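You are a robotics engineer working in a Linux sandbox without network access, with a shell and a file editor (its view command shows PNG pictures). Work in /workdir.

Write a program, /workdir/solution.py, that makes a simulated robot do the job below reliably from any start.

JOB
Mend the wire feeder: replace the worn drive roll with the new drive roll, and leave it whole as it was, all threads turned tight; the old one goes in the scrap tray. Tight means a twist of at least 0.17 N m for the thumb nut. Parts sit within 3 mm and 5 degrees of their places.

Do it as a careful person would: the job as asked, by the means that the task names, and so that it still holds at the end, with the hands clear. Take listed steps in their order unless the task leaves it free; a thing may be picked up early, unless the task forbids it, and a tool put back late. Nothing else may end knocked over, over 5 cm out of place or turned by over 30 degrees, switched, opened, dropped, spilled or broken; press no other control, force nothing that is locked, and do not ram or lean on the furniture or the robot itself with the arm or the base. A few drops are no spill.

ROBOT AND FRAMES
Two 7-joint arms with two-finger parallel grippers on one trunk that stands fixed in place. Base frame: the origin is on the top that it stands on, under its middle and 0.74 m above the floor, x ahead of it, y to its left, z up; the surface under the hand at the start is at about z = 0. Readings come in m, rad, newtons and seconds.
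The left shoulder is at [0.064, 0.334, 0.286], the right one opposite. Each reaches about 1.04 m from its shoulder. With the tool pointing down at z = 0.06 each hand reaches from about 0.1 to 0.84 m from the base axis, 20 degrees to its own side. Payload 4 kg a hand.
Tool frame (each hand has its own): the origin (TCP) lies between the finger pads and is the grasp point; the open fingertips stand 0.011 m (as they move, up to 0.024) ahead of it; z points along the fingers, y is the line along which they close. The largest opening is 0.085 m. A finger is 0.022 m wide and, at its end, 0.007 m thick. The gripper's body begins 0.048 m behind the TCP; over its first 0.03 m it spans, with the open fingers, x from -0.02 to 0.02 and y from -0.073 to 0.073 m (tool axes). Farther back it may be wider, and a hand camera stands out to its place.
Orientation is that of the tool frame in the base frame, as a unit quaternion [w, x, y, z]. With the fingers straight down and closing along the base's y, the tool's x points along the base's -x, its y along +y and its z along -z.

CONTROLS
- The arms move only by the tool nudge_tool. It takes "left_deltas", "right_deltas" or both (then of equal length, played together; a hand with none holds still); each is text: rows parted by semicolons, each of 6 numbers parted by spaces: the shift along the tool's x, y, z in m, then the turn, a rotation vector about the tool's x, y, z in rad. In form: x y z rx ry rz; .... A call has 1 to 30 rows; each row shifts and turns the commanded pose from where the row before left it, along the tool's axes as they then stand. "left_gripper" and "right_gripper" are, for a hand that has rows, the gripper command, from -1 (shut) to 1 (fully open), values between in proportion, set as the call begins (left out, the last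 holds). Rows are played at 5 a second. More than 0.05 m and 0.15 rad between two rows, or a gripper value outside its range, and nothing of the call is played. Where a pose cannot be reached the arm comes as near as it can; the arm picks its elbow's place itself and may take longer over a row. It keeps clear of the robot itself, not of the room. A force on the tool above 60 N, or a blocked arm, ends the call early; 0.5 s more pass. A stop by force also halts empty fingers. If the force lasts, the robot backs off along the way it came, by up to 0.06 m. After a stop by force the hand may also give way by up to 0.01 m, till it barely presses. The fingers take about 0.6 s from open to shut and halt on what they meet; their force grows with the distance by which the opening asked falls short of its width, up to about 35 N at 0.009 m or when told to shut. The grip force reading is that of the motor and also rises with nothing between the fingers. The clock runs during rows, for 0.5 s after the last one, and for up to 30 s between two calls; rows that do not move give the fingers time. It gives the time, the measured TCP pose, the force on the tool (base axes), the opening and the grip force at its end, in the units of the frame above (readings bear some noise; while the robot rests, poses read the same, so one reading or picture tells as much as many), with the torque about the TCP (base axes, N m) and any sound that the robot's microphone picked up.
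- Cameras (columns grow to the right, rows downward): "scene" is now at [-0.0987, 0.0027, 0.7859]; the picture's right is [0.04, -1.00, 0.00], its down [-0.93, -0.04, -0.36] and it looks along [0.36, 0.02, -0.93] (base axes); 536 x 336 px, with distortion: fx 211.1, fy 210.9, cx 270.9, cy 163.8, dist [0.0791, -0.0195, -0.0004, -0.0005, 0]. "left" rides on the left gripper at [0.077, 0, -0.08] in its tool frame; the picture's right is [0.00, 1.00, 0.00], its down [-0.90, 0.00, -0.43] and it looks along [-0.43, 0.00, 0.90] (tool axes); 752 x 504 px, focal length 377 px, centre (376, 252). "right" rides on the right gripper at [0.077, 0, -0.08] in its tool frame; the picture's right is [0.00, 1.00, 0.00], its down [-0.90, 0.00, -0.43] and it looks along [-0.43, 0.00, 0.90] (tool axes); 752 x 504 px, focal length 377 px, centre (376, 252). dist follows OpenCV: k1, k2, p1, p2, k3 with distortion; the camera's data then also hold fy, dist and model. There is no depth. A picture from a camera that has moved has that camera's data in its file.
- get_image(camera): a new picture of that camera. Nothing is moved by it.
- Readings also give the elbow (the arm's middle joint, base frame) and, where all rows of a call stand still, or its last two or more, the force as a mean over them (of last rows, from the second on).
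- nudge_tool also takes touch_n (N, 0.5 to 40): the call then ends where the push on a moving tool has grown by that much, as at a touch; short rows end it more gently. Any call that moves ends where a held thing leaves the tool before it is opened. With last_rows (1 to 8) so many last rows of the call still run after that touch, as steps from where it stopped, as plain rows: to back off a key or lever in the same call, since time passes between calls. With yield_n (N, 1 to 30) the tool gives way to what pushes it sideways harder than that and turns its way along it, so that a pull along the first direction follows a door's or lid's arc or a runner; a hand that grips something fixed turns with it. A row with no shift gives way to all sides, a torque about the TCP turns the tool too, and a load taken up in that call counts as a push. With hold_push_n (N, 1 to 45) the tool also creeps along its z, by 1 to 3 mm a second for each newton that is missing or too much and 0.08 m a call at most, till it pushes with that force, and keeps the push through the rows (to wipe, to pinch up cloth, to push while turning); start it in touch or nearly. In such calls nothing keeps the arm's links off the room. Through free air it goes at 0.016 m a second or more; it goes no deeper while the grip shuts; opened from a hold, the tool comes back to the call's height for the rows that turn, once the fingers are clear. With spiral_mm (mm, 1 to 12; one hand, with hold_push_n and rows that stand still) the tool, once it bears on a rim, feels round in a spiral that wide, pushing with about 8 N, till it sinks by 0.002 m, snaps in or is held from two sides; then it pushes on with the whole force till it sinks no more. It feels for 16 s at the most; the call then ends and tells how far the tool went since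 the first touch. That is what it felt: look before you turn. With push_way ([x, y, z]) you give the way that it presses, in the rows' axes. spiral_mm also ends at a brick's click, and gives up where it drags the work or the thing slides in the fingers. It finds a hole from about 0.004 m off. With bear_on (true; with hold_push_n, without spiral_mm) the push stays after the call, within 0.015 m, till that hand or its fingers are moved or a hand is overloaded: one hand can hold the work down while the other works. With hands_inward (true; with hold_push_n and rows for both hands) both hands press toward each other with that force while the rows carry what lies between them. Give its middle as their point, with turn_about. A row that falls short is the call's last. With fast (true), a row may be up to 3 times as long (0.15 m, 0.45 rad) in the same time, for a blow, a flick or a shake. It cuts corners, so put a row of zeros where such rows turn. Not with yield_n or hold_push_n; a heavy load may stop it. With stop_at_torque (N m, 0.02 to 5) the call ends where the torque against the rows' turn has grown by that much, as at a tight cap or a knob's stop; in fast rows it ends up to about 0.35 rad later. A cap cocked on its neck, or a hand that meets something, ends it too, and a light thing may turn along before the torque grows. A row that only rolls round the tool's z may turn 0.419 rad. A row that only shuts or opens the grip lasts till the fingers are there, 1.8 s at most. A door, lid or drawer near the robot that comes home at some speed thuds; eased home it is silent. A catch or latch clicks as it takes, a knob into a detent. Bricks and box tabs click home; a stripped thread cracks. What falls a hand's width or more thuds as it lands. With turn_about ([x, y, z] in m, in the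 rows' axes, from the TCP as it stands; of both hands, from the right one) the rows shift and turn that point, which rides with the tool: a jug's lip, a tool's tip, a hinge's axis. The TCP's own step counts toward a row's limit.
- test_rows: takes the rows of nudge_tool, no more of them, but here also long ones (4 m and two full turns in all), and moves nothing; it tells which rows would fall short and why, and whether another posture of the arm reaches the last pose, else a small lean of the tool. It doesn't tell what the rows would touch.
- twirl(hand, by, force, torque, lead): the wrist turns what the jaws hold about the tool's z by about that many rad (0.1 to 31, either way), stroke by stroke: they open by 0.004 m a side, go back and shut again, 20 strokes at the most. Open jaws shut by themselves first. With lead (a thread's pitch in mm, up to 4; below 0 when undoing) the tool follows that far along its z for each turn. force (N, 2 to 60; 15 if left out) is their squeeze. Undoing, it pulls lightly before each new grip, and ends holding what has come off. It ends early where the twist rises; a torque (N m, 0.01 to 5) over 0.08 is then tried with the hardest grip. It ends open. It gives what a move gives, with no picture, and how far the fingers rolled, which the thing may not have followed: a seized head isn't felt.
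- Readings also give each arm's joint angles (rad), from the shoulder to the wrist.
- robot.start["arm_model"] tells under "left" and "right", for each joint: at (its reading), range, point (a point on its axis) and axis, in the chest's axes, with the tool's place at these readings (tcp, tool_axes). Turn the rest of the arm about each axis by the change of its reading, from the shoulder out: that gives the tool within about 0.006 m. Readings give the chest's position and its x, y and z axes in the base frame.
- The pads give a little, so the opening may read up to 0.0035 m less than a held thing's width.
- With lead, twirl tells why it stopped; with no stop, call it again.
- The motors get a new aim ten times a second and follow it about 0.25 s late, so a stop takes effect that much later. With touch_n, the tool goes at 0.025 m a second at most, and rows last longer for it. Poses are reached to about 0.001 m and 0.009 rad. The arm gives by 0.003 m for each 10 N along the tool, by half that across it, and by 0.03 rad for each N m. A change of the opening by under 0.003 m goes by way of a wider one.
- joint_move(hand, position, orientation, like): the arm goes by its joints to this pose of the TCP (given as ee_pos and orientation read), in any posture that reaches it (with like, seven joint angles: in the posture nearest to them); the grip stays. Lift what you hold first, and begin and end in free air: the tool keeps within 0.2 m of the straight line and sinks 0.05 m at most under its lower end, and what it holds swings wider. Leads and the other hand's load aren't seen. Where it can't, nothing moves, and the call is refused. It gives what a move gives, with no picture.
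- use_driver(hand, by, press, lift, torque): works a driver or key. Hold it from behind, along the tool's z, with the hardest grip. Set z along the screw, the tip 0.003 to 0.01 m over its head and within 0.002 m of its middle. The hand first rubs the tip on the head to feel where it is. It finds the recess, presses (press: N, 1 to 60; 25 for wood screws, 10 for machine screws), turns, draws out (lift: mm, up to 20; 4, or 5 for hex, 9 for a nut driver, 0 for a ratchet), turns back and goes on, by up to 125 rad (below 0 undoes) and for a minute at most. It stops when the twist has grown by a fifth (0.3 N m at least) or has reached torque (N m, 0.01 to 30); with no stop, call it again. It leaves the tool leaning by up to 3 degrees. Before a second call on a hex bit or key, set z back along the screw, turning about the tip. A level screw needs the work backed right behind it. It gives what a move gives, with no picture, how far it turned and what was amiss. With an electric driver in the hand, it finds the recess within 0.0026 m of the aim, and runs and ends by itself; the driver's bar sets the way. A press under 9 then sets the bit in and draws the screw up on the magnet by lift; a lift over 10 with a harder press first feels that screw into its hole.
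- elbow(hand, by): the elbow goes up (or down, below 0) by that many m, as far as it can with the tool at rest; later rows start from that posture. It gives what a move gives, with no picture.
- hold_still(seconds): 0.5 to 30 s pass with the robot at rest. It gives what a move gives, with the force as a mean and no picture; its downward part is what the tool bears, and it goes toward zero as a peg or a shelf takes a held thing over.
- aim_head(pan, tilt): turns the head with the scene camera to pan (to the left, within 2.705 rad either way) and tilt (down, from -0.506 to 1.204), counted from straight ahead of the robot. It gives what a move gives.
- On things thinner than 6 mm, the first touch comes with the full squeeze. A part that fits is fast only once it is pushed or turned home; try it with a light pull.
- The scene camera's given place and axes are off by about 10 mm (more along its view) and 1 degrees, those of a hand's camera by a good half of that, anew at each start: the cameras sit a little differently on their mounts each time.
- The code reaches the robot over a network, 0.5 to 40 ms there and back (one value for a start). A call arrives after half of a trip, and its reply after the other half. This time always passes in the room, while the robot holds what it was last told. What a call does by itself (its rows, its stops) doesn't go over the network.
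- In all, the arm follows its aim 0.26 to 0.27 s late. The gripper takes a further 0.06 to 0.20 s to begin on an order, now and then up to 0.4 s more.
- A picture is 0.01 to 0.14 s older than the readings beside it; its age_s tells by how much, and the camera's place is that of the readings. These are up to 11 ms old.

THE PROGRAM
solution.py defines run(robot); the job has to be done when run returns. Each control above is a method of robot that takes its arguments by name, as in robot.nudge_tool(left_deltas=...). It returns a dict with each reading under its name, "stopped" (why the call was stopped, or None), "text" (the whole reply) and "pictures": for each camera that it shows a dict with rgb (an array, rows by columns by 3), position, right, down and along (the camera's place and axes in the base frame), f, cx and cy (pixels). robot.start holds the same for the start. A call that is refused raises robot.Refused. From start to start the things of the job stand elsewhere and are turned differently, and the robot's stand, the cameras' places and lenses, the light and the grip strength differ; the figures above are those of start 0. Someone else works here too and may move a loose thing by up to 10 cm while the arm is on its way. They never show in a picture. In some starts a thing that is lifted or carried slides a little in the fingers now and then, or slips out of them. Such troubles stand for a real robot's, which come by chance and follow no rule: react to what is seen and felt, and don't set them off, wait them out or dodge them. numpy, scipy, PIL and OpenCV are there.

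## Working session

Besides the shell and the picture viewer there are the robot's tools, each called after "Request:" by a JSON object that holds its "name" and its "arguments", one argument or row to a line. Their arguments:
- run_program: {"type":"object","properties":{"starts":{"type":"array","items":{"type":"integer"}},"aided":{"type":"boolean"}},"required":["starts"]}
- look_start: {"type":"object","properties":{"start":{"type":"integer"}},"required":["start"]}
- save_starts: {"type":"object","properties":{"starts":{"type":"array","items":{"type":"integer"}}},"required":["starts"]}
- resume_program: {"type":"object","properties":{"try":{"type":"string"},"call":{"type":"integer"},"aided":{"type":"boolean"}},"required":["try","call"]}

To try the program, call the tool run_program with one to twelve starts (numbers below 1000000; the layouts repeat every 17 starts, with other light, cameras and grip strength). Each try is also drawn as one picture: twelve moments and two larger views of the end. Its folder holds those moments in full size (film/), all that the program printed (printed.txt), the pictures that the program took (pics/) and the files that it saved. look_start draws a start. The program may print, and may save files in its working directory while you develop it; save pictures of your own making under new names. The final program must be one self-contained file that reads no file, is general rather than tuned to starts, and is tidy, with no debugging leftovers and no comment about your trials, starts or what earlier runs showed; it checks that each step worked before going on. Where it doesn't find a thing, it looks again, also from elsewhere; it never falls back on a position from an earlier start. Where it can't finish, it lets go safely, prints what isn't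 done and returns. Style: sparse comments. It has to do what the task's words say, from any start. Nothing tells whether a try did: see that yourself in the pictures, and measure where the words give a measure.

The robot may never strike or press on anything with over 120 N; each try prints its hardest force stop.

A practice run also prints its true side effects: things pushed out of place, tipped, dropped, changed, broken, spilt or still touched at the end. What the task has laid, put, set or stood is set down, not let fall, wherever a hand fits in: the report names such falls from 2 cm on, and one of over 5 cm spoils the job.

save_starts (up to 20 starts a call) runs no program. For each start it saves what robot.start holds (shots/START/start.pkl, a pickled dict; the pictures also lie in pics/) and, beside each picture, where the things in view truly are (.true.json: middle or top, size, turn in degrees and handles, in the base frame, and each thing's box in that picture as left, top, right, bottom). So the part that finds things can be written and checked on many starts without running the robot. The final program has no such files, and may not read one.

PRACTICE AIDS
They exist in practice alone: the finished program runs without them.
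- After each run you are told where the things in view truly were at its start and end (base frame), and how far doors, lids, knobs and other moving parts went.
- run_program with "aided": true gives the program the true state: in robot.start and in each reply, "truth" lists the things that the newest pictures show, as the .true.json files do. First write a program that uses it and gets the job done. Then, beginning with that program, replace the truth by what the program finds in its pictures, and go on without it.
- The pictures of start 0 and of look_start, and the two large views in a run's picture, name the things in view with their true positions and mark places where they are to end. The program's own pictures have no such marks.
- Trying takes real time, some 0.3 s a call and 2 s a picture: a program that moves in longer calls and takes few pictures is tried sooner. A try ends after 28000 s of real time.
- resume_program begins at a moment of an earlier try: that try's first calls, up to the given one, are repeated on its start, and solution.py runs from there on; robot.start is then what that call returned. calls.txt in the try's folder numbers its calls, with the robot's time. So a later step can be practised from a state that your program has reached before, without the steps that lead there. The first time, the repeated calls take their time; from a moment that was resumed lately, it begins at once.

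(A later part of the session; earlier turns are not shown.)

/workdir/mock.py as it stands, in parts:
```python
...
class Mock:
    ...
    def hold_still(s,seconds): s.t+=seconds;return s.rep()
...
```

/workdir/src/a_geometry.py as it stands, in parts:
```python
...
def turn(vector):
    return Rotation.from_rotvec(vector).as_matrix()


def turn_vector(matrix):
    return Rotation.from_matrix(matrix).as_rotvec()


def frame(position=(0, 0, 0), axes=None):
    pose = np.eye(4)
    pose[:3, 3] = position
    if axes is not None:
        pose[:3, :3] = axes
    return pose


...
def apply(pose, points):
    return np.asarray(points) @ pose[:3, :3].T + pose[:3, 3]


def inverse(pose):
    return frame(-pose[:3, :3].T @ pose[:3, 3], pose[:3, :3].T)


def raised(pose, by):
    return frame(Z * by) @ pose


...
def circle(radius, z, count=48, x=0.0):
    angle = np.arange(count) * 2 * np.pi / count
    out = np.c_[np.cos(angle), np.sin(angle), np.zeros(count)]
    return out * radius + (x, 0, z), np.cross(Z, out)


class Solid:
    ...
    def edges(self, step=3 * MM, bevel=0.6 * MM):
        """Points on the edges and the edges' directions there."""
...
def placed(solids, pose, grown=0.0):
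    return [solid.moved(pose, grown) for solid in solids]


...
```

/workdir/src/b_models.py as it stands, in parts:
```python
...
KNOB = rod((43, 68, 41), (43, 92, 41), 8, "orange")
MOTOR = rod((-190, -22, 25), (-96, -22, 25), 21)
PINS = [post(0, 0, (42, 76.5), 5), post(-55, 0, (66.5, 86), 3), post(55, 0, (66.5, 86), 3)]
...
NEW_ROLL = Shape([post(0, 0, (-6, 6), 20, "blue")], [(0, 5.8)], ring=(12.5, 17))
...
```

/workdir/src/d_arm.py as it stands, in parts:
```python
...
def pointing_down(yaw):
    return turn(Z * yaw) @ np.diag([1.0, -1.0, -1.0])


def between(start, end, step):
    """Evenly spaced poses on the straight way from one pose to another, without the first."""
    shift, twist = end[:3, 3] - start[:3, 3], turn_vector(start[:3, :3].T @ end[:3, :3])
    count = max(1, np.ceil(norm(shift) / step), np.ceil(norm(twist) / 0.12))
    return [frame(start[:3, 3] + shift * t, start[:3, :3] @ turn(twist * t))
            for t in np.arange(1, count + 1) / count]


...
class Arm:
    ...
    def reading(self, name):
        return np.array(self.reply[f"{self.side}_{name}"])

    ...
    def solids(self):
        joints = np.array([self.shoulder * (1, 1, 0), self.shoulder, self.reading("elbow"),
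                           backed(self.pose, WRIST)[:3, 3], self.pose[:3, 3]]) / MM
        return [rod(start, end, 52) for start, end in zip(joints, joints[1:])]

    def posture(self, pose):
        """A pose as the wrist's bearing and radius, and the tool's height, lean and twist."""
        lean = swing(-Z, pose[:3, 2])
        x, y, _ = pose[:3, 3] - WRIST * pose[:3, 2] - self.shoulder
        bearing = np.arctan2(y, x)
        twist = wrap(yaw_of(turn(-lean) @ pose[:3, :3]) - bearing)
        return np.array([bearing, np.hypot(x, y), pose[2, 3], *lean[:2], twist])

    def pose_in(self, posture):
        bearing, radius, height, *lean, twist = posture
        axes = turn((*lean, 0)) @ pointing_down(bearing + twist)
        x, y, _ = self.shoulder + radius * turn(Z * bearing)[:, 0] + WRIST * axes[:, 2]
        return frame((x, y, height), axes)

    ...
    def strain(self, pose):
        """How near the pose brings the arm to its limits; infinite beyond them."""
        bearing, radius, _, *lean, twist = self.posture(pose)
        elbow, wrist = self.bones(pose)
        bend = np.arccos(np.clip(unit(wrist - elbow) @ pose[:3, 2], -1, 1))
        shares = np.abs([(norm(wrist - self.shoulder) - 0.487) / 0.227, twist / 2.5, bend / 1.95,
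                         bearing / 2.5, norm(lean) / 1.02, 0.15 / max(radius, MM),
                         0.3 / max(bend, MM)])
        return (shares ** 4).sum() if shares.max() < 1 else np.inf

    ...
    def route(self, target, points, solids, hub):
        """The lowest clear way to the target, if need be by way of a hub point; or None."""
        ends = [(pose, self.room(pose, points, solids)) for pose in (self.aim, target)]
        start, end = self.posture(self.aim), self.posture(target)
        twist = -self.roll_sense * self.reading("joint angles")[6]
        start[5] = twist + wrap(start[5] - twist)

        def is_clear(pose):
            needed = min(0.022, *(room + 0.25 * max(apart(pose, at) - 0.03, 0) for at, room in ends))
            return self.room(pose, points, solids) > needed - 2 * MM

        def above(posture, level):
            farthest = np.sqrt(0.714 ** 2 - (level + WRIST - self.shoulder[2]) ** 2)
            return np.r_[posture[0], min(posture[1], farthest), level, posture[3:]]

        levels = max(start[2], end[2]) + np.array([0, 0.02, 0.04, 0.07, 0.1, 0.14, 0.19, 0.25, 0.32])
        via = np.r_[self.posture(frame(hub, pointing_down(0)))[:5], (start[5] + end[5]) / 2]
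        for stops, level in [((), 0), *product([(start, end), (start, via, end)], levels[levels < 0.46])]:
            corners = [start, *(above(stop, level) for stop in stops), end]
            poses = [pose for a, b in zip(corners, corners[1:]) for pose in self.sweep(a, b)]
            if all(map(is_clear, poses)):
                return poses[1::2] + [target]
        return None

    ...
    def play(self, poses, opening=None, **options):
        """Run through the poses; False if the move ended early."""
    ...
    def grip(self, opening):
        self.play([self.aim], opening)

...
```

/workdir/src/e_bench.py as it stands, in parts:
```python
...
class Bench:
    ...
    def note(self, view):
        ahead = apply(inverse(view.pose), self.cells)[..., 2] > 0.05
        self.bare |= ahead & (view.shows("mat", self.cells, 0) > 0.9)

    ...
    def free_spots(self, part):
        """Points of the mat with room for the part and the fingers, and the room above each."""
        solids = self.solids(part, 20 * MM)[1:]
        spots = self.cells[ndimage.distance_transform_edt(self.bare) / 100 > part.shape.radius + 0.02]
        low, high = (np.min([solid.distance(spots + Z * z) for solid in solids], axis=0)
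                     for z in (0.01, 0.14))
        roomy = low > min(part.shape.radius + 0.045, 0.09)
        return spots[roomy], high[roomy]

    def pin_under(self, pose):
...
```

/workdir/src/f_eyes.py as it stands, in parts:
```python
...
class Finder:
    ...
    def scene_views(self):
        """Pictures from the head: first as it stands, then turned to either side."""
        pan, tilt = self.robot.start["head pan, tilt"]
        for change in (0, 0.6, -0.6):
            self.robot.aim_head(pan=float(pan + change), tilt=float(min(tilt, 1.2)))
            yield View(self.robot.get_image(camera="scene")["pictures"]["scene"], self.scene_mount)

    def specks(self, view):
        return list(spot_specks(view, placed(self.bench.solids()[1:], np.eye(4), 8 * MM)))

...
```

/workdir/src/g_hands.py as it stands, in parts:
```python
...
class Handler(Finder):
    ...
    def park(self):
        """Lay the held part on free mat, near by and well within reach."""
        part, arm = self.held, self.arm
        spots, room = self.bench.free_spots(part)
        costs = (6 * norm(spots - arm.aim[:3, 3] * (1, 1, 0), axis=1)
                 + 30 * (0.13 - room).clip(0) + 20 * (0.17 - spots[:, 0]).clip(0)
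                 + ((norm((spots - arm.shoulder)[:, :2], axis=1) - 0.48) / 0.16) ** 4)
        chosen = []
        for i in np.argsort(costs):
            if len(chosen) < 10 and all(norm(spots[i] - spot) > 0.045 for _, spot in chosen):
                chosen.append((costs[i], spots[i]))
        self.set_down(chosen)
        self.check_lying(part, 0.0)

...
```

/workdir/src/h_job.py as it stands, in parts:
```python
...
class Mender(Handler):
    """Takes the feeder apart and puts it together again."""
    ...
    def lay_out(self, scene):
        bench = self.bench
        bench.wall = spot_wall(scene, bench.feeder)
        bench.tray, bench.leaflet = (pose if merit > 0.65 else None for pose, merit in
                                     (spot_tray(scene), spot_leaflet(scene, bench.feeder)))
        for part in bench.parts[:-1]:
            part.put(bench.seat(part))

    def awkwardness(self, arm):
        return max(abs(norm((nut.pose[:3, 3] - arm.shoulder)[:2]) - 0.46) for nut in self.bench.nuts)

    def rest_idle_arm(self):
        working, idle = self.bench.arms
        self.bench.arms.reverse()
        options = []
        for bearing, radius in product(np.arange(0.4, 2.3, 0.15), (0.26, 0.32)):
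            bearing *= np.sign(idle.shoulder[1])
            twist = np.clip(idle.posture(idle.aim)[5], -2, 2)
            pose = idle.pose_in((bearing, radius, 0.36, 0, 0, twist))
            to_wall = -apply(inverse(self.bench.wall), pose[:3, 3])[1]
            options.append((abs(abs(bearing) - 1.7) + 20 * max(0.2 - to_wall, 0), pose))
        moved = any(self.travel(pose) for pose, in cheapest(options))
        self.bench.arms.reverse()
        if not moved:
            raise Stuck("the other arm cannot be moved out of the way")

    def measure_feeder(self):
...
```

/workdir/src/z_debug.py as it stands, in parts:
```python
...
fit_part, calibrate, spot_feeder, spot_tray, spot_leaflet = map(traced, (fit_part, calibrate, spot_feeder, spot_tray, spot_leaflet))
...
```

```bash
cd /workdir && cat mock.py dev.py t_lay.py; ls runs runs/009_start0 | head -50
```

```text
from dev import *
import traceback
COL={'brass':(190,160,80),'red':(150,40,45),'orange':(170,85,35),'blue':(35,80,175),'rust':(92,70,60),None:(140,143,152)}
SH={'thumb nut':NUT,'bearing bridge':BRIDGE,'spacer collar':COLLAR,'new drive roll':NEW_ROLL,'worn drive roll':WORN_ROLL}
class P:
    def __init__(s,sh,pose,ang=0): s.sh,s.pose,s.ang=sh,pose,ang
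class Mock:
    class Refused(Exception): pass
    def __init__(s,n,slip=0,seed=0,move=False):
        s.start=pickle.load(open(f'shots/{n}/start.pkl','rb'));s.rng=np.random.default_rng(seed+n*100);s.slip=slip;s.move=move
        T={t['name']:t for c in('left','right','scene') for t in json.load(open(f'shots/{n}/pics/000_{c}.true.json'))['things']}
        f=lambda k,z=0:flat(*T[k]['centre'][:2],np.radians(T[k]['yaw']),z)
        s.F=F=f('bearing bridge');s.T=f('scrap tray');s.L=f('leaflet')@frame((0,-.0965,0))
        s.parts=[P(NUT,F@frame((x,0,.0876)),12*np.pi) for x in(.055,-.055)]+[P(BRIDGE,raised(F,.0715)),P(COLLAR,raised(F,.06)),P(WORN_ROLL,raised(F,.048)),P(NEW_ROLL,f('new drive roll',.006))]
        s.A={h:Arm(s,h) for h in('left','right')};s.cmd={h:a.pose for h,a in s.A.items()};s.w={h:.085 for h in s.A}
        s.mount=nudged(np.r_[s.rng.normal(0,.003,3),s.rng.normal(0,.006,3)]);s.held=None;s.t=0;s.calls=s.pics=0;s.fz=s.mz=0;s.minroom=1;s.notes=[]
    def solids(s): return [TABLE]+MAST+placed(FEEDER,s.F)+placed(TRAY,s.T)+placed(LEAFLET[:1],s.L)+placed(WALL,s.F@frame(Y*.46))+[a.solids()[0] for a in s.A.values()]
    def psol(s,but): return [x for p in s.parts if p is not but for x in placed(p.sh.solids,p.pose)]
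    def rep(s,stopped=None):
        s.calls+=1;r={'stopped':stopped,'clock':s.t,'text':''}
        for h,a in s.A.items():
            c=s.cmd[h];r.update({h+'_ee_pos':c[:3,3].round(4),h+'_orientation':np.roll(Rotation.from_matrix(c[:3,:3]).as_quat(),1).round(3),h+'_gripper_width':s.w[h],h+'_elbow':a.bones(c)[0],h+'_joint angles':[0]*6+[-a.roll_sense*a.posture(c)[5]],h+'_mean force':[0,0,s.fz],h+'_wrist_force':[0,0,s.fz],h+'_moment':[0,0,s.mz],h+'_grip_force':0})
        return r
    def hold_still(s,seconds): s.t+=seconds;return s.rep()
    def aim_head(s,pan,tilt): return s.rep()
    def elbow(s,hand,by): return s.rep()
    def test_rows(s,**k): s.calls+=1;return {'text':'every row is in reach'}
    def floor(s,p,pose):
        l=apply(inverse(s.F),pose[:3,3])
        if tilt_of(pose)<.1 and norm([abs(l[0])-.055*(p.sh is NUT),l[1]])<.002: return {NUT:.0936,BRIDGE:.0715,COLLAR:.06}.get(p.sh,.048)
    def drop(s,p,rand=False):
        z=s.floor(p,p.pose)
        if z is not None:
            l=apply(inverse(s.F),p.pose[:3,3]);p.pose=s.F@frame((.055*np.sign(l[0])*(p.sh is NUT),0,z-min(p.ang,12*np.pi)/2/np.pi*1e-3));return
        if rand:
            while 1:
                q=flat(*(p.pose[:2,3]+s.rng.normal(0,.05,2)),s.rng.uniform(0,7))@frame(axes=turn(X*s.rng.choice([0,np.pi/2,np.pi])))
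                q[2,3]-=apply(q,p.sh.points)[:,2].min()
                if clearance(apply(q,p.sh.points),s.solids()[1:]+s.psol(p))>.006: break
            p.pose=q;return
        t=tilt_of(p.pose);a=p.pose[:3,2];lim=(.6,2.3) if p.sh is NUT else (1.1,2.04)
        new=Z if t<lim[0] else -Z if t>lim[1] else unit(a*(1,1,0))
        p.pose=frame(p.pose[:3,3],turn(swing(a,new))@p.pose[:3,:3])
        p.pose[2,3]+=.004*(np.abs(apply(inverse(s.T),p.pose[:3,3])[:2])<(.07,.055)).all()-apply(p.pose,p.sh.points)[:,2].min()
    def nudge_tool(s,touch_n=None,stop_at_torque=None,**k):
        h='left' if 'left_deltas' in k else 'right';rows=np.array([r.split() for r in k[h+'_deltas'].split(';')],float)
        assert len(rows)<=30
        for r in rows: assert norm(r[:3])<=.05 and (norm(r[3:])<=.15 or norm(r[:3])<.001 and norm(r[3:5])<.01 and abs(r[5])<.419),r
        s.t+=.5;s.fz=0
        if h+'_gripper' in k:
            w=(k[h+'_gripper']+1)*.0425;s.t+=.4
            if s.held and w>s.w[h]: s.drop(s.held);s.held=None;s.mz=0
            if w<.002 and not s.held:
                for p in s.parts:
                    q=apply(inverse(s.cmd[h])@p.pose,p.sh.points);q=q[(abs(q[:,0])<.011)&(abs(q[:,2]-.005)<.019)&(abs(q[:,1])<s.w[h]/2)]
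                    if len(q): s.held=p;s.hold=frame(-Y*(q[:,1].max()+q[:,1].min())/2)@inverse(s.cmd[h])@p.pose;w=np.ptp(q[:,1]);break
            s.w[h]=w
        p=s.held;sol=s.solids()+s.psol(p);hp=hand_points(s.w[h])
        for r in rows:
            n=int(norm(r[:3])/(.0005 if touch_n else .01))+1;s.t+=.2
            for c in between(s.cmd[h],s.cmd[h]@nudged(r),norm(r[:3])/n+1e-9):
                room=clearance(apply(c,hp),sol,.02)
                if not touch_n and norm(r[:3])>.017: s.minroom=min(s.minroom,room)
                if p:
                    z=s.floor(p,c@s.hold)
                    if p.sh is NUT and z and (c@s.hold)[2,3]<z+.003 or p.ang>0:
                        p.ang=max(0,p.ang+turn_vector(s.cmd[h][:3,:3].T@c[:3,:3])[2]*(abs(r[5])>.03));s.mz=.75*max(p.ang-12*np.pi,0)
                    if p.ang>0:
                        if r[2]<-.001: s.fz=-5;room=-1 if touch_n else room
                    else: room=min(room,(c@s.hold)[2,3]-z+.002*(not touch_n) if z else clearance(apply(c@s.hold,p.sh.points),sol,.02)) if c[2,3]<=s.cmd[h][2,3] else room
                if room<0 and touch_n: return s.rep('touch')
                if room<-.0012: s.notes.append('HIT %.1f at %.0f'%(room*1e3,s.t))
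                s.cmd[h]=c
                if p and not p.ang: p.pose=c@s.hold
                if stop_at_torque and s.mz>stop_at_torque: return s.rep('torque')
            if p and not p.ang and norm(r[:3])>.0025 and s.rng.random()<s.slip:
                s.held=None;s.w[h]=0;s.drop(p,True);s.notes.append('slip %s tilt %.1f'%(p.sh.colour+str(int(p.sh.width*1e3)),tilt_of(p.pose)));return s.rep('the held thing left the tool')
        if s.move:
            for name,pose,pts in (('roll',s.parts[-1].pose,NEW_ROLL.points),('tray',s.T,np.vstack([x.surface(.01) for x in TRAY]))):
                if name not in s.notes and apart(s.cmd[h],pose)<.12:
                    sol=[x for x in s.solids()[1:]+s.psol(None) if x.colour!=('blue' if name=='roll' else 'orange')]
                    while 1:
                        q=frame(turn(Z*s.rng.uniform(0,7))[0]*s.rng.uniform(.03,.1))@pose
                        if clearance(apply(q,pts),sol)>.025: break
                    pose[:]=q;s.notes.append(name)
        return s.rep()
    def get_image(s,camera):
        s.pics+=1
        if camera=='scene': return {'pictures':s.start['pictures']}
        c=s.cmd[camera]@s.A[camera].camera;d=dict(s.start['pictures'][camera],position=c[:3,3],right=c[:3,0],down=c[:3,1],along=c[:3,2])
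        t=c@s.mount;H,W=d['rgb'].shape[:2];f=d['f'];eye=t[:3,3]
        px=grid(np.arange(H),np.arange(W))[:,::-1];rays=(unit(np.c_[(px+.5-(d['cx'],d['cy']))/f,np.ones(len(px))])@t[:3,:3].T).reshape(H,W,3)
        zb=np.full((H,W),np.inf);im=np.zeros((H,W,3))+120
        items=[(x,None) for x in s.solids()]+[(x,'f') for x in placed(finger_solids(s.w[camera])[:4],s.cmd[camera])]+[(x,p) for p in s.parts for x in placed(p.sh.solids,p.pose)]
        for i,(x,p) in enumerate(items):
            q=apply(inverse(t)@x.pose,grid(*[(-1,1)]*3)*x.half)
            if (q[:,2]<0).all(): continue
            if (q[:,2]>.01).all():
                q=q[:,:2]/q[:,2:]*f+(d['cx'],d['cy']);lo=q.min(0).astype(int).clip(0);hi=(q.max(0).astype(int)+2).clip(0);sl=np.s_[lo[1]:hi[1],lo[0]:hi[0]]
            else: sl=np.s_[:,:]
            dd=x.hit(eye,rays[sl]);m=dd<zb[sl]
            if not m.any(): continue
            zb[sl][m]=dd[m]
            if x is TABLE: im[sl][m]=(70,95,128);continue
            w=eye+rays[sl][m]*dd[m][:,None];top=abs(x.local(w)[:,2])>x.half[2]-1e-5
            col=np.array((30,30,33) if p=='f' else COL[x.colour])*(np.where(top,1,.7)*(1 if x.colour else .6+.13*(i%5)))[:,None]
            if isinstance(p,P):
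                l=apply(inverse(p.pose),w);col[~p.sh.coloured(l)]=(150,152,162) if p.sh is NEW_ROLL else (70,72,78)
                if p.sh is NEW_ROLL: col[~top]*=.7
                for hx,r in p.sh.holes: col[np.hypot(l[:,0]-hx,l[:,1])<r]*=.3
            im[sl][m]=col
        d['rgb']=np.clip(cv2.GaussianBlur(im,(0,0),.7),0,255).astype(np.uint8);s.last=d['rgb']
        return {'pictures':{camera:d}}
    def verdict(s):
        l=[apply(inverse(s.F),p.pose[:3,3]) for p in s.parts]
        return all(p.ang>12*np.pi+.3 for p in s.parts[:2]) and all(norm(l[i]-(0,0,z))<1e-3 for i,z in((2,.0715),(3,.06),(5,.048))) and (np.abs(apply(inverse(s.T),s.parts[4].pose[:3,3]))<(.05,.035,.011)).all()
if __name__=='__main__':
    kw=eval('dict(%s)'%sys.argv[1])
    import dev
    if kw.pop('v',0): dev.Mock=1;exec(open('src/z_debug.py').read(),vars(dev));run=dev.run
    for n in sys.argv[2:]:
        m=Mock(int(n),**kw);t=time.time()
        try: run(m)
        except Exception: traceback.print_exc()
        print(n,'OK' if m.verdict() else 'FAIL','sim %.0f cpu %.0f calls %d pics %d room %.0f'%(m.t,time.time()-t,m.calls,m.pics,m.minroom*1e3),m.notes[:8],flush=True)
import pickle,json,time,sys,glob,os
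exec(''.join(open(f).read() for f in sorted(glob.glob('/workdir/src/[a-y]_*.py'))))
np.set_printoptions(suppress=True,precision=2,linewidth=200)
from PIL import Image
def overlay(v,pts,sc=2,col=(0,255,0),im=None):
    if im is None: im=cv2.resize(np.clip(v.rgb,0,255).astype(np.uint8),None,fx=sc,fy=sc,interpolation=cv2.INTER_CUBIC)
    for p in (v.project(pts)+.5)*sc-.5:
        if abs(p).max()<5000: cv2.circle(im,(int(p[0]*16),int(p[1]*16)),10,col,-1,cv2.LINE_AA,4)
    return im
def wire(v,solids,sc=2,others=[]):
    p=np.vstack([s.edges(1.5*MM)[0] for s in solids]); return overlay(v,p[v.sees(p,solids+others)],sc)
def tool_of(s):
    h=s['hand'];q=s['state'][h+'_orientation']
    return frame(s['state'][h+'_ee_pos'],Rotation.from_quat(np.roll(q,-1)).as_matrix())
def view_of(s,mount=None):
    return View(s,mount,placed(finger_solids(s['state'][s['hand']+'_gripper_width']),tool_of(s)))
from dev import *
for s in range(37):
    st=pickle.load(open(f'shots/{s}/start.pkl','rb')); v=View(st['pictures']['scene'])
    T={t['name']:t for c in('left','right','scene') for t in json.load(open(f'shots/{s}/pics/000_{c}.true.json'))['things']}
    F=flat(*T['bearing bridge']['centre'][:2],np.radians(T['bearing bridge']['yaw']))
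    f,a=spot_feeder(v);t,b=spot_tray(v);l,c=spot_leaflet(v,f)
    roll=np.array(T['new drive roll']['centre']) if 'new drive roll' in T else np.full(3,np.nan)
    P=np.vstack([apply(F,[(-.055,0,0),(.055,0,0)]),T['scrap tray']['centre'],roll])
    m=ndimage.binary_opening(v.masks['mat'],iterations=2);q=apply(inverse(f),v.on_level(np.argwhere(m)[:,::-1],0))
    sp=spot_specks(v,placed(FEEDER,f,.01)+placed(TRAY,t,.01)+placed(LEAFLET,l,.01)+ROBOT[:1])+F[:3,3]-f[:3,3]
    d=norm(sp-roll,axis=1)
    print(s,'L',norm(P[:,:2]-(.06,.33),axis=1),'R',norm(P[:,:2]-(.06,-.33),axis=1),'u',np.percentile(q[:,0],(.3,99.7)),'v',np.percentile(q[:,1],(.3,99.7)),'speck',d.argmin(),len(d),'%.3f'%d.min(),np.round(st['left_ee_pos'],2),np.round(st['right_ee_pos'],2),st['left_joint angles'][6],st['right_joint angles'][6])
runs:
002_start0
003_start0
004_start0
005_start0
006_start0
007_start0
007_start15
009_start0

runs/009_start0:
calls.txt
film
film.png
pics
printed.txt
shots.pkl
solution.py
```

View /workdir/start0/pics/000_scene.png

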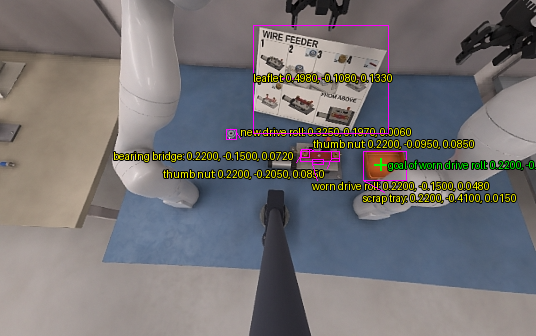

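```bash
cd /workdir && python3 - <<'EOF'
import re
def sub(path, old, new):
    s=open(path).read(); assert s.count(old)==1,(path,old,s.count(old)); open(path,'w').write(s.replace(old,new))
sub('src/b_models.py','MOTOR = rod((-190,','MOTOR = rod((-186,')
sub('src/d_arm.py','''                         bearing / 2.5, norm(lean) / 1.02, 0.15 / max(radius, MM),
                         0.3 / max(bend, MM)])
''','''                         bearing / 2.5, norm(lean) / 1.02, 0.15 / max(radius, MM)])
''')
sub('src/d_arm.py','''        start, end = self.posture(self.aim), self.posture(target)
        twist =''','''        if ends[1][1] <= 0:
            return None
        start, end = self.posture(self.aim), self.posture(target)
        twist =''')
sub('src/h_job.py','''        for bearing, radius in product(np.arange(0.4, 2.3, 0.15), (0.26, 0.32)):
            bearing *= np.sign(idle.shoulder[1])
            twist = np.clip(idle.posture(idle.aim)[5], -2, 2)
            pose = idle.pose_in((bearing, radius, 0.36, 0, 0, twist))
            to_wall = -apply(inverse(self.bench.wall), pose[:3, 3])[1]
            options.append((abs(abs(bearing) - 1.7) + 20 * max(0.2 - to_wall, 0), pose))
''','''        twist = np.clip(idle.posture(idle.aim)[5], -2, 2)
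        for bearing, radius in product(np.arange(-2.25, 2.3, 0.15), (0.2, 0.26, 0.32)):
            pose = idle.pose_in((bearing, radius, 0.36, 0, 0, twist))
            to_wall = -apply(inverse(self.bench.wall), pose[:3, 3])[1]
            to_work = norm((apply(self.bench.feeder, np.outer((-0.3, 0, 0.26), X)) - pose[:3, 3])[:, :2], axis=1).min()
            outward = bearing * np.sign(idle.shoulder[1])
            options.append((0.3 * abs(outward - 1.7) + 8 * max(0.5 - to_work, 0) + 2 * abs(radius - 0.26)
                            if to_wall > 0.17 else np.inf, pose))
''')
EOF
cat > t_map.py <<'EOF'
from mock import *
ims=[]
for n in range(17):
    m=Mock(n);M=Mender(m);b=M.bench
    scene=next(M.scene_views());b.feeder,_=spot_feeder(scene);M.lay_out(scene);b.arms.sort(key=M.awkwardness)
    M.rest_idle_arm();b.note(scene);sp=M.specks(scene)
    im=np.zeros((330,450,3),np.uint8)+40
    px=lambda p:(int(225-p[1]*300),int(260-p[0]*300))
    for c in b.cells[b.bare]: cv2.circle(im,px(c),2,(50,70,110),-1)
    for c in b.free_spots(b.collar)[0]: cv2.circle(im,px(c),1,(0,200,0),-1)
    for s in b.solids()[1:]+placed(NEW_ROLL.solids,m.parts[-1].pose):
        for p in s.edges()[0]: cv2.circle(im,px(p),0,(255,255,255),-1)
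    for r in (.32,.66): cv2.circle(im,px(M.arm.shoulder),int(r*300),(255,255,0),1)
    for p in sp[:5]: cv2.circle(im,px(p),3,(255,0,0),-1)
    cv2.putText(im,str(n),(5,20),0,.7,(255,255,255),2)
    print(n,M.arm.side,len(sp),m.notes[:3],b.arms[1].posture(b.arms[1].pose))
    ims.append(im)
ims+= [ims[0]*0]*3
Image.fromarray(np.vstack([np.hstack(ims[i:i+4]) for i in range(0,20,4)])).save('pics/map.png')
EOF
export OMP_NUM_THREADS=1 OPENBLAS_NUM_THREADS=1; time python3 t_map.py
```

```text
0 left 25 [] [-2.25  0.32  0.36  0.   -0.   -2.  ]
1 left 24 [] [-1.65  0.26  0.36  0.   -0.    2.  ]
2 left 28 [] [-1.95  0.26  0.36  0.   -0.   -2.  ]
3 right 21 [] [ 1.65  0.26  0.36  0.   -0.    2.  ]
4 left 21 [] [ 0.    0.2   0.36  0.   -0.    2.  ]
5 left 22 [] [-1.65  0.26  0.36  0.   -0.   -2.  ]
6 right 22 [] [ 1.65  0.26  0.36  0.   -0.    2.  ]
7 left 23 [] [-1.8   0.32  0.36  0.   -0.   -2.  ]
8 left 33 [] [-1.65  0.26  0.36  0.   -0.   -2.  ]
9 left 37 [] [-2.25  0.32  0.36  0.   -0.   -2.  ]
10 left 14 [] [-1.95  0.26  0.36  0.   -0.   -2.  ]
11 left 21 [] [-1.65  0.26  0.36  0.   -0.   -2.  ]
12 left 22 [] [ 0.15  0.2   0.36  0.   -0.    2.  ]
13 left 25 [] [-1.65  0.26  0.36  0.    0.   -2.  ]
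14 left 30 [] [-2.25  0.32  0.36  0.    0.   -2.  ]
15 left 21 [] [-1.65  0.26  0.36  0.   -0.   -2.  ]
16 left 23 [] [-1.95  0.26  0.36  0.   -0.   -2.  ]
real	0m49.190s
user	0m45.437s
sys	0m3.482s
```

View /workdir/pics/map.png

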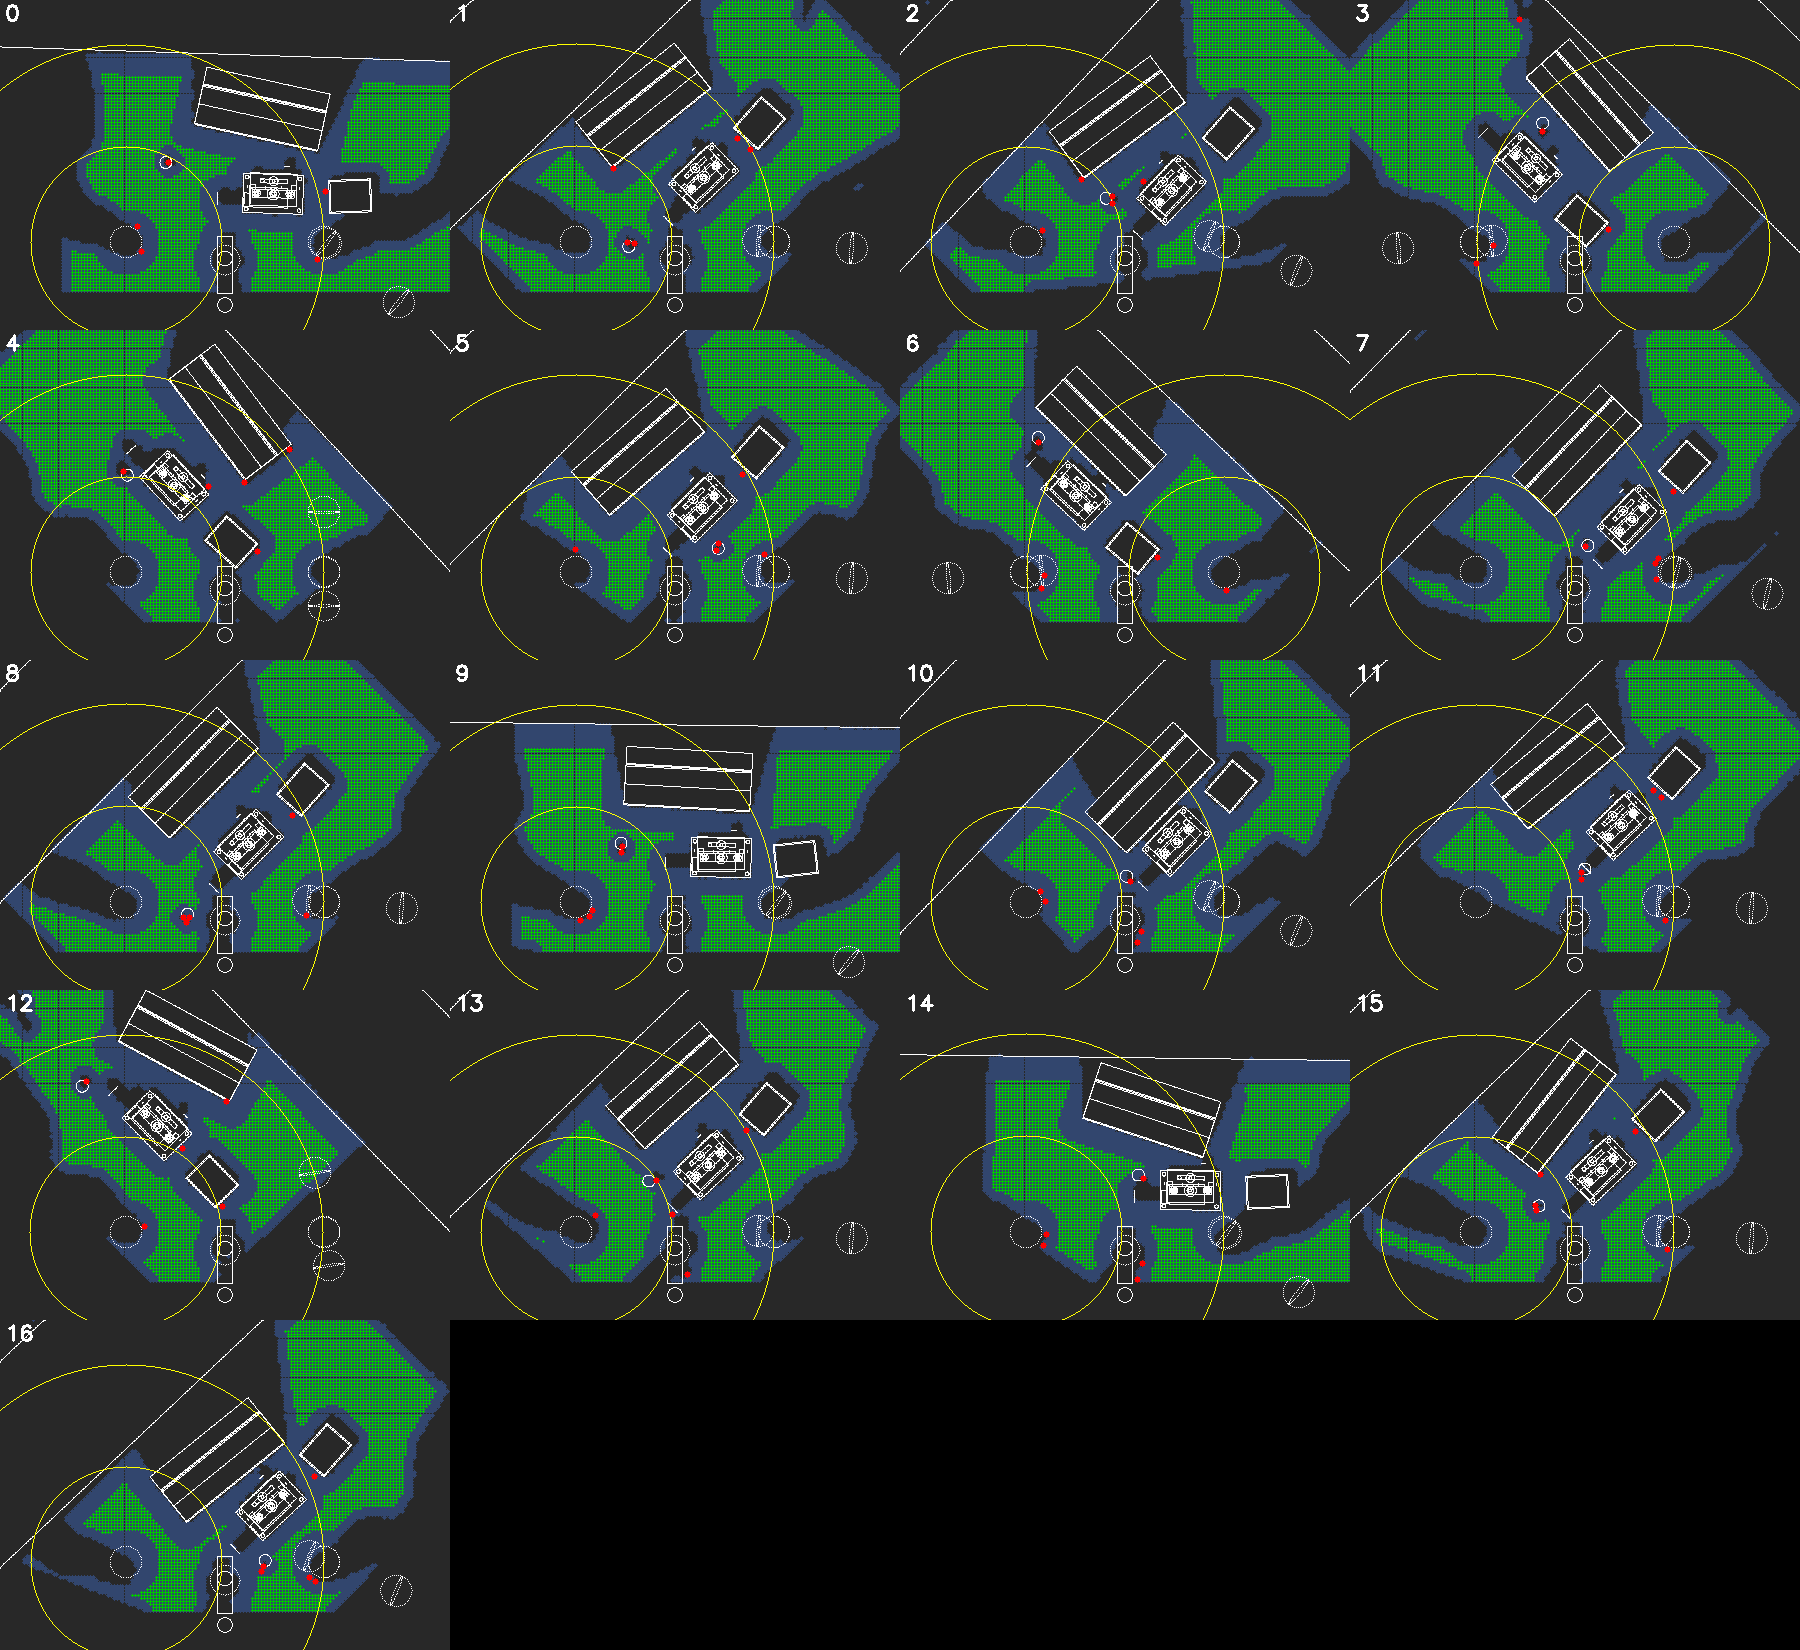

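```bash
cd /workdir && cat > sub.py <<'EOF'
def sub(path, old, new):
    path='/workdir/src/'+path if not path.startswith('/') else path
    s=open(path).read(); assert s.count(old)==1,(path,old,s.count(old)); open(path,'w').write(s.replace(old,new))
EOF
python3 - <<'EOF'
from sub import sub
sub('h_job.py','(0.2, 0.26, 0.32)):','(0.2, 0.28, 0.36)):')
sub('h_job.py','2 * abs(radius - 0.26)','3 * (0.36 - radius)')
sub('h_job.py','- 0.46) for nut','- 0.43) for nut')
sub('e_bench.py','part.shape.radius + 0.02]','part.shape.radius + 0.01]')
sub('e_bench.py','''        roomy = low > min(part.shape.radius + 0.045, 0.09)
        return spots[roomy], high[roomy]
''','''        roomy = low > min(part.shape.radius + 0.025, 0.06)
        return spots[roomy], low[roomy], high[roomy]
''')
sub('e_bench.py','''ndimage.distance_transform_edt(self.bare) / 100 > part.shape.radius + 0.01]''','''ndimage.distance_transform_edt(self.bare) / 100 > min(part.shape.radius + 0.01, 0.05)]''')
sub('e_bench.py','and the fingers, and the room above each.','; the room at each, and higher up.'.replace('; ',', '))
sub('g_hands.py','''        spots, room = self.bench.free_spots(part)
        costs = (6 * norm(spots - arm.aim[:3, 3] * (1, 1, 0), axis=1)
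                 + 30 * (0.13 - room).clip(0) + 20 * (0.17 - spots[:, 0]).clip(0)
                 + ((norm((spots - arm.shoulder)[:, :2], axis=1) - 0.48) / 0.16) ** 4)
''','''        spots, low, high = self.bench.free_spots(part)
        costs = (4 * norm(spots - arm.aim[:3, 3] * (1, 1, 0), axis=1)
                 + 40 * (part.shape.radius + 0.05 - low).clip(0) + 40 * (0.14 - high).clip(0)
                 + 10 * (0.15 - spots[:, 0]).clip(0)
                 + ((norm((spots - arm.shoulder)[:, :2], axis=1) - 0.46) / 0.17) ** 8)
''')
sub('d_arm.py','''        via = np.r_[self.posture(frame(hub, pointing_down(0)))[:5], (start[5] + end[5]) / 2]
        for stops, level in [((), 0), *product([(start, end), (start, via, end)], levels[levels < 0.46])]:
''','''        via = self.posture(frame(hub, pointing_down(0)))[:5]
        ways = [(start, end), (start, np.r_[via, start[5]], np.r_[via, end[5]], end)]
        for stops, level in [((), 0), *product(ways, levels[levels < 0.46])]:
''')
EOF
grep -n "Points of the mat" src/e_bench.py
export OMP_NUM_THREADS=1 OPENBLAS_NUM_THREADS=1; (python3 mock.py "" 1 2 7 10 16 0 > m1.log 2>&1 &) ; timeout 560 python3 mock.py "" 4 12 6 8 9 13 > m2.log 2>&1; cat m1.log m2.log
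```

```text
55:        """Points of the mat with room for the part , the room at each, and higher up."""
The feeder is mended.
1 OK sim 731 cpu 52 calls 327 pics 49 room 8 []
The feeder is mended.
2 OK sim 697 cpu 54 calls 314 pics 46 room 17 []
The feeder is mended.
7 OK sim 740 cpu 63 calls 338 pics 51 room 16 []
The feeder is mended.
10 OK sim 723 cpu 71 calls 322 pics 48 room 14 []
The feeder is mended.
16 OK sim 711 cpu 82 calls 315 pics 46 room 15 []
The feeder is mended.
0 OK sim 720 cpu 38 calls 316 pics 46 room 16 []
The feeder is mended.
4 OK sim 806 cpu 62 calls 384 pics 61 room 10 []
The feeder is mended.
12 OK sim 708 cpu 50 calls 315 pics 46 room 15 []
The feeder is mended.
6 OK sim 728 cpu 69 calls 323 pics 48 room 15 []
The feeder is mended.
8 OK sim 859 cpu 88 calls 414 pics 69 room 14 []
The feeder is mended.
9 OK sim 779 cpu 55 calls 353 pics 54 room 17 []
The feeder is mended.
13 OK sim 772 cpu 57 calls 362 pics 56 room 15 []
```

```bash
cd /workdir && sed -i 's/"""Points of the mat with room for the part , the room at each, and higher up."""/"""Points of the mat with room for the part, the room at each, and that higher up."""/' src/e_bench.py && cat > build.sh <<'EOF'
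#!/bin/sh
cd /workdir
if [ "$1" = final ]; then cat src/[a-y]_*.py | python3 -c "import sys;sys.stdout.write(sys.stdin.read().rstrip()+'\n')" > solution.py; else cat src/[a-y]_*.py src/z_debug.py > solution.py; fi
python3 -m py_compile solution.py && wc -l solution.py
EOF
chmod +x build.sh && ./build.sh
```

```text
1722 solution.py
```

Request:
{"name": "run_program", "arguments": {
  "starts": [17]
}}

```text
start 17: the program crashed; ended at 52 s after 38 calls; force stops 0; side effects: none; picture: runs/010_start17/film.png
truly, at the start (base frame, m): new drive roll middle [0.325, 0.197, 0.006], turned 49.0 degrees; bearing bridge middle [0.22, -0.15, 0.072], turned -90.0 degrees; thumb nut middle [0.22, -0.095, 0.085], turned -90.0 degrees; thumb nut middle [0.22, -0.205, 0.085], turned -90.0 degrees; worn drive roll middle [0.22, -0.15, 0.048], turned -90.0 degrees; scrap top [0.22, -0.41, 0.004], turned -87.0 degrees; leaflet middle [0.498, -0.108, 0.133], turned -101.0 degrees; scrap tray middle [0.22, -0.41, 0.015], turned -87.0 degrees
truly, at the end (base frame, m): new drive roll middle [0.325, 0.197, 0.006], turned 49.0 degrees; bearing bridge middle [0.22, -0.15, 0.072], turned -90.0 degrees; thumb nut middle [0.22, -0.095, 0.085], turned -90.0 degrees; thumb nut middle [0.22, -0.205, 0.085], turned -91.0 degrees; worn drive roll middle [0.22, -0.15, 0.048], turned -90.0 degrees; scrap top [0.22, -0.41, 0.004], turned -87.0 degrees; scrap tray middle [0.22, -0.41, 0.015], turned -87.0 degrees; leaflet middle [0.498, -0.108, 0.133], turned -101.0 degrees
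 t0.0>] [red26 <0.0 0.0 71.5 y0.0 t0.0>]] -> [<-4.3 -0.9 -3.4 y-0.3 t0.6> <219.3 -150.6 0.0 y-90.0 t0.0> 0.857] 
19 24 spot_tray v2 -> [<220.6 -399.2 0.0 y92.2 t0.0> 0.892] 
19 24 spot_leaflet v2 <219.3 -150.6 0.0 y-90.0 t0.0> -> [<403.0 -90.0 0.0 y-102.0 t0.0> 0.979] 
19 24 find new roll
23 31   look_at (303 190 10) 0.3 -> v23 
23 31   clues new roll v23 -> [(325 196 12)] 
23 31   examine new roll (325 196 12)
26 33     look_at (325 196 12) 0.191 [] new roll -> v26 
26 33     clues new roll v26 -> [(326 196 13)] 
26 33     fit_part blue40 [v26] <323.3 196.2 6.0 y0.0 t0.0> .. .. -> [<324.5 196.6 6.0 y0.0 t0.0> 0.9] 
26 33     fit_part blue40 [v26] <323.3 196.2 6.0 y30.0 t0.0> .. .. -> [<324.5 196.6 6.0 y30.0 t0.0> 0.9] 
26 33   examine new roll (325 196 12) -> True 
== 26 set_aside first thumb nut cpu 5
26 33 take first thumb nut
28 39   hover_over first thumb nut -> [<0.0 0.0 15.3 y-50.0 t180.0> 0.0247 0.0387] 
29 39   fit_part brass25 [v29] <219.4 -205.6 87.6 y0.0 t0.0> .. .. -> [<219.3 -206.0 87.6 y0.0 t0.0> 0.894] 
34 45   unscrew first thumb nut
Traceback (most recent call last):
  File "solution.py", line 1722, in run
    t0 = time.time(); _run(Spy(robot)); print('real %.0f cpu %.0f sim %.0f' % (time.time() - t0, time.process_time(), STATE['t']))
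                      ~~~~^^^^^^^^^^^^
  File "solution.py", line 1653, in run
    steps[0][1]()
    ~~~~~~~~~~~^^
  File "solution.py", line 1718, in persist
    return _persist(self, part, action)
  File "solution.py", line 1530, in persist
    if action(part):
       ~~~~~~^^^^^^
  File "solution.py", line 1541, in set_aside
    self.take(part)
    ~~~~~~~~~^^^^^^
  File "solution.py", line 1681, in g
    try: r = f(*a, **k)
             ~^^^^^^^^^
  File "solution.py", line 1513, in take
    self.unscrew(part)
    ~~~~~~~~~~~~^^^^^^
  File "solution.py", line 1681, in g
    try: r = f(*a, **k)
             ~^^^^^^^^^
  File "solution.py", line 1471, in unscrew
    idle = self.regrip(point, first)
  File "solution.py", line 1458, in regrip
    idle = arm.reading("mean force")[2]
           ~~~~~~~~~~~^^^^^^^^^^^^^^
  File "solution.py", line 671, in reading
    return np.array(self.reply[f"{self.side}_{name}"])
                    ~~~~~~~~~~^^^^^^^^^^^^^^^^^^^^^^^
KeyError: 'left_mean force'
```

```bash
cd /workdir; cat runs/010_start17/calls.log | cut -c1-260; tail -5 runs/010_start17/calls.txt | cut -c1-900
```

```text
1 1.0 aim_h pan=-0.457 tilt=1.18 p[459. -27.5 372. ] F[0.0, 0.0, 0.3] M-0.02 w85.1 q[ 0.8 0.6 0.1 0.9 -0. 1.7 2.4] e[0.22 0.18 0.64]
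2 1.0 get_i camera=scene
3 1.0 test_ deltas=21
4 7.3 nudge deltas=22 p[-168.6 -610.1 360.2] F[-0.6, 0.26, 0.14] M0.01 w85.2 q[-1.2 0.3 1.4 1.6 -0.3 1.5 -1.7] e[ 0.1 -0.44 0.69]
5 7.3 test_ deltas=16
6 11.8 nudge deltas=18 gripper=1 p[130.8 -24.1 227.2] F[-0.14, 0.14, -0.08] M-0.03 w85.1 q[ 1.1 -0.1 -0.3 2.4 0.5 0.2 1.2] e[0.05 0.36 0.7 ]
7 11.8 get_i camera=left
8 11.8 test_ deltas=7
9 14.2 nudge deltas=8 p[ 215.2 -140.9 159.7] F[0.12, -0.24, 0.06] M0.0 w85.1 q[ 1. 0.6 -0.3 1.5 0.2 1. 1.8] e[0.19 0.13 0.63]
10 14.2 get_i camera=left
11 14.2 test_ deltas=12
12 17.5 nudge deltas=13 p[212.6 -88.2 160.4] F[0.34, 0.56, 0.1] M-0.01 w85.1 q[ 1.2 0.5 0. 1.7 -0. 0.9 0.7] e[0.13 0.15 0.66]
13 17.5 get_i camera=left
14 17.5 test_ deltas=12
15 20.7 nudge deltas=13 p[ 212.5 -193.3 159.7] F[0.29, 0.19, -0.21] M0.0 w85.1 q[ 1.5 0.7 0.3 1.4 -0.2 1.1 -0.5] e[0.09 0.06 0.61]
16 20.7 get_i camera=left
17 20.7 test_ deltas=12
18 23.9 nudge deltas=13 p[ 213.7 -140.6 159.5] F[0.04, 0.04, 0.25] M0.01 w85.1 q[ 1.7 0.6 0.7 1.6 -0.4 1.1 -1.6] e[0.04 0.07 0.62]
19 23.9 get_i camera=left
20 27.4 elbow hand=left by=0.0208 p[ 213.4 -140.3 160. ] F[-0.2, 0.3, -0.6] M-0.01 w85.1 q[ 1.5 0.6 0.4 1.6 -0.2 1. -1.8] e[0.09 0.1 0.64]
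21 27.4 test_ deltas=13
22 31.0 nudge deltas=15 gripper=1 p[341.2 190.7 207.9] F[-0.06, 0.53, 0.02] M0.0 w85.1 q[ 0.7 0.1 0.3 2.1 -0.1 0.9 -0.4] e[0.11 0.29 0.7 ]
23 31.0 get_i camera=left
24 31.0 test_ deltas=5
25 33.1 nudge deltas=7 gripper=1 p[318.9 195.8 110.3] F[0.08, -0.27, -0.99] M0.0 w85.1 q[ 0.7 0.3 0.3 2.3 -0.1 0.6 -0.3] e[0.16 0.25 0.68]
26 33.1 get_i camera=left
27 33.1 test_ deltas=16
28 39.1 nudge deltas=17 gripper=-0.0894 p[ 223.4 -205.3 151.7] F[-0.57, -0.34, 0.17] M-0.01 w39.0 q[ 1.3 0.7 0. 1.3 -0. 1.1 -0.4] e[0.14 0.06 0.6 ]
29 39.1 get_i camera=left
30 40.5 nudge deltas=3 p[ 221.4 -207. 123.3] F[-0.5, 0.3, 0.7] M0.0 w39.0 q[ 1.3 0.8 0. 1.3 -0. 1. -0.4] e[0.14 0.05 0.59]
31 41.4 nudge deltas=2 p[ 218.7 -206.1 124.6] F[0.6, -0.3, 1.7] M-0.03 w39.0 q[ 1.3 0.7 0. 1.4 -0. 1. -0.4] e[0.14 0.06 0.59]
32 42.3 nudge deltas=2 p[ 218.6 -206.3 125. ] F[-0.1, -0.3, -0.5] M-0.05 w39.0 q[ 1.3 0.8 0. 1.3 -0. 1.1 -0.4] e[0.15 0.06 0.59]
33 44.0 nudge deltas=6 touch_n=4 p[ 219.2 -206.5 104.5] F[-0.1, 0.5, -0.9] M0.03 w38.1 q[ 1.3 0.8 0. 1.4 -0. 1. -0.4] e[0.14 0.05 0.58]
34 45.4 nudge deltas=2 gripper=-1 p[ 220.2 -205.4 104.3] F[0.89, 1.58, 0.3] M0.09 w24.3 q[ 1.3 0.8 0. 1.4 -0. 1. -0.4] e[0.14 0.05 0.58]
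35 46.7 nudge deltas=2 gripper=-0.207 p[ 218.4 -206.3 105.8] F[0.3, -0.2, -0.4] M0.01 w33.4 q[ 1.3 0.8 0. 1.4 -0. 1. -0.4] e[0.14 0.05 0.59]
36 50.1 nudge deltas=14 p[ 218.7 -205.6 105.9] F[0.38, 0.02, 0.13] M-0.01 w33.4 q[ 1. 0.9 -0.6 1.4 0.5 1.1 1.7] e[0.25 0.07 0.56]
37 51.0 nudge deltas=2 p[ 219. -207.1 104.6] F[0.4, 0.1, -0.4] M0.01 w33.4 q[ 1. 0.9 -0.6 1.3 0.5 1.1 1.7] e[0.25 0.07 0.56]
38 51.9 nudge deltas=2 p[ 219.7 -205.6 105. ] F[0.1, -0.1, 0.5] M-0.02 w33.4 q[ 1. 0.9 -0.6 1.4 0.5 1.1 1.7] e[0.25 0.08 0.56]
34 45.4 s nudge_tool
35 46.7 s nudge_tool
36 50.1 s nudge_tool
37 51.0 s nudge_tool
38 51.9 s nudge_tool
```

```bash
cd /workdir && cat src/[a-y]_*.py > solution.py && cat >> solution.py <<'EOF'
def run(robot):
    np.set_printoptions(suppress=True, precision=2, linewidth=250)
    a = Arm(robot, 'left')
    T = frame((0.25, -0.05, 0.16), pointing_down(-1.0))
    def show(tag):
        p = a.pose
        print(tag, (p - T)[:3, 3] * 1e3, turn_vector(p[:3, :3] @ T[:3, :3].T) * 1e3, 'aim', (a.aim - T)[:3, 3] * 1e3, a.reply['clock'], a.reading('joint angles'))
    a.play(between(a.aim, raised(T, .15), .04) + between(raised(T, .15), T, .04)); show('arrive')
    for i in range(3): a.play([T]); show('zero')
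    for i in range(6):
        a.play(between(T, raised(T, .03), .016)); show('up')
        a.play(between(a.aim, T, .016)); show('down')
    for i in range(3):
        a.play(between(T, raised(T, .03), .016) + [raised(T, .03)] * 3); show('up s')
        a.play(between(a.aim, T, .016) + [T] * 3); show('down s')
    for ax in (X, Y, Z):
        for i in range(4): a.play([frame(ax * .5 * MM) @ a.aim] * 2); show('small')
        for i in range(4): a.play([frame(-ax * .5 * MM) @ a.aim] * 2); show('small')
    for i in range(3):
        a.play(between(T, raised(T, .03), .002), touch_n=5); show('up t')
        a.play(between(a.aim, T, .002), touch_n=5); show('down t')
    for i in range(2): a.reply = robot.hold_still(seconds=1); show('hold')
    for i in range(3):
        a.grip(.02); show('grip'); a.grip(.05); show('grip')
    for i in range(4):
        a.play([T @ frame(axes=turn(Z * .22 * k)) for k in range(1, 10)]); show('roll')
        a.play([T @ frame(axes=turn(Z * .22 * k)) for k in range(8, -1, -1)]); show('back')
    print(a.reply['text'])
EOF
```

```text
(no output)
```

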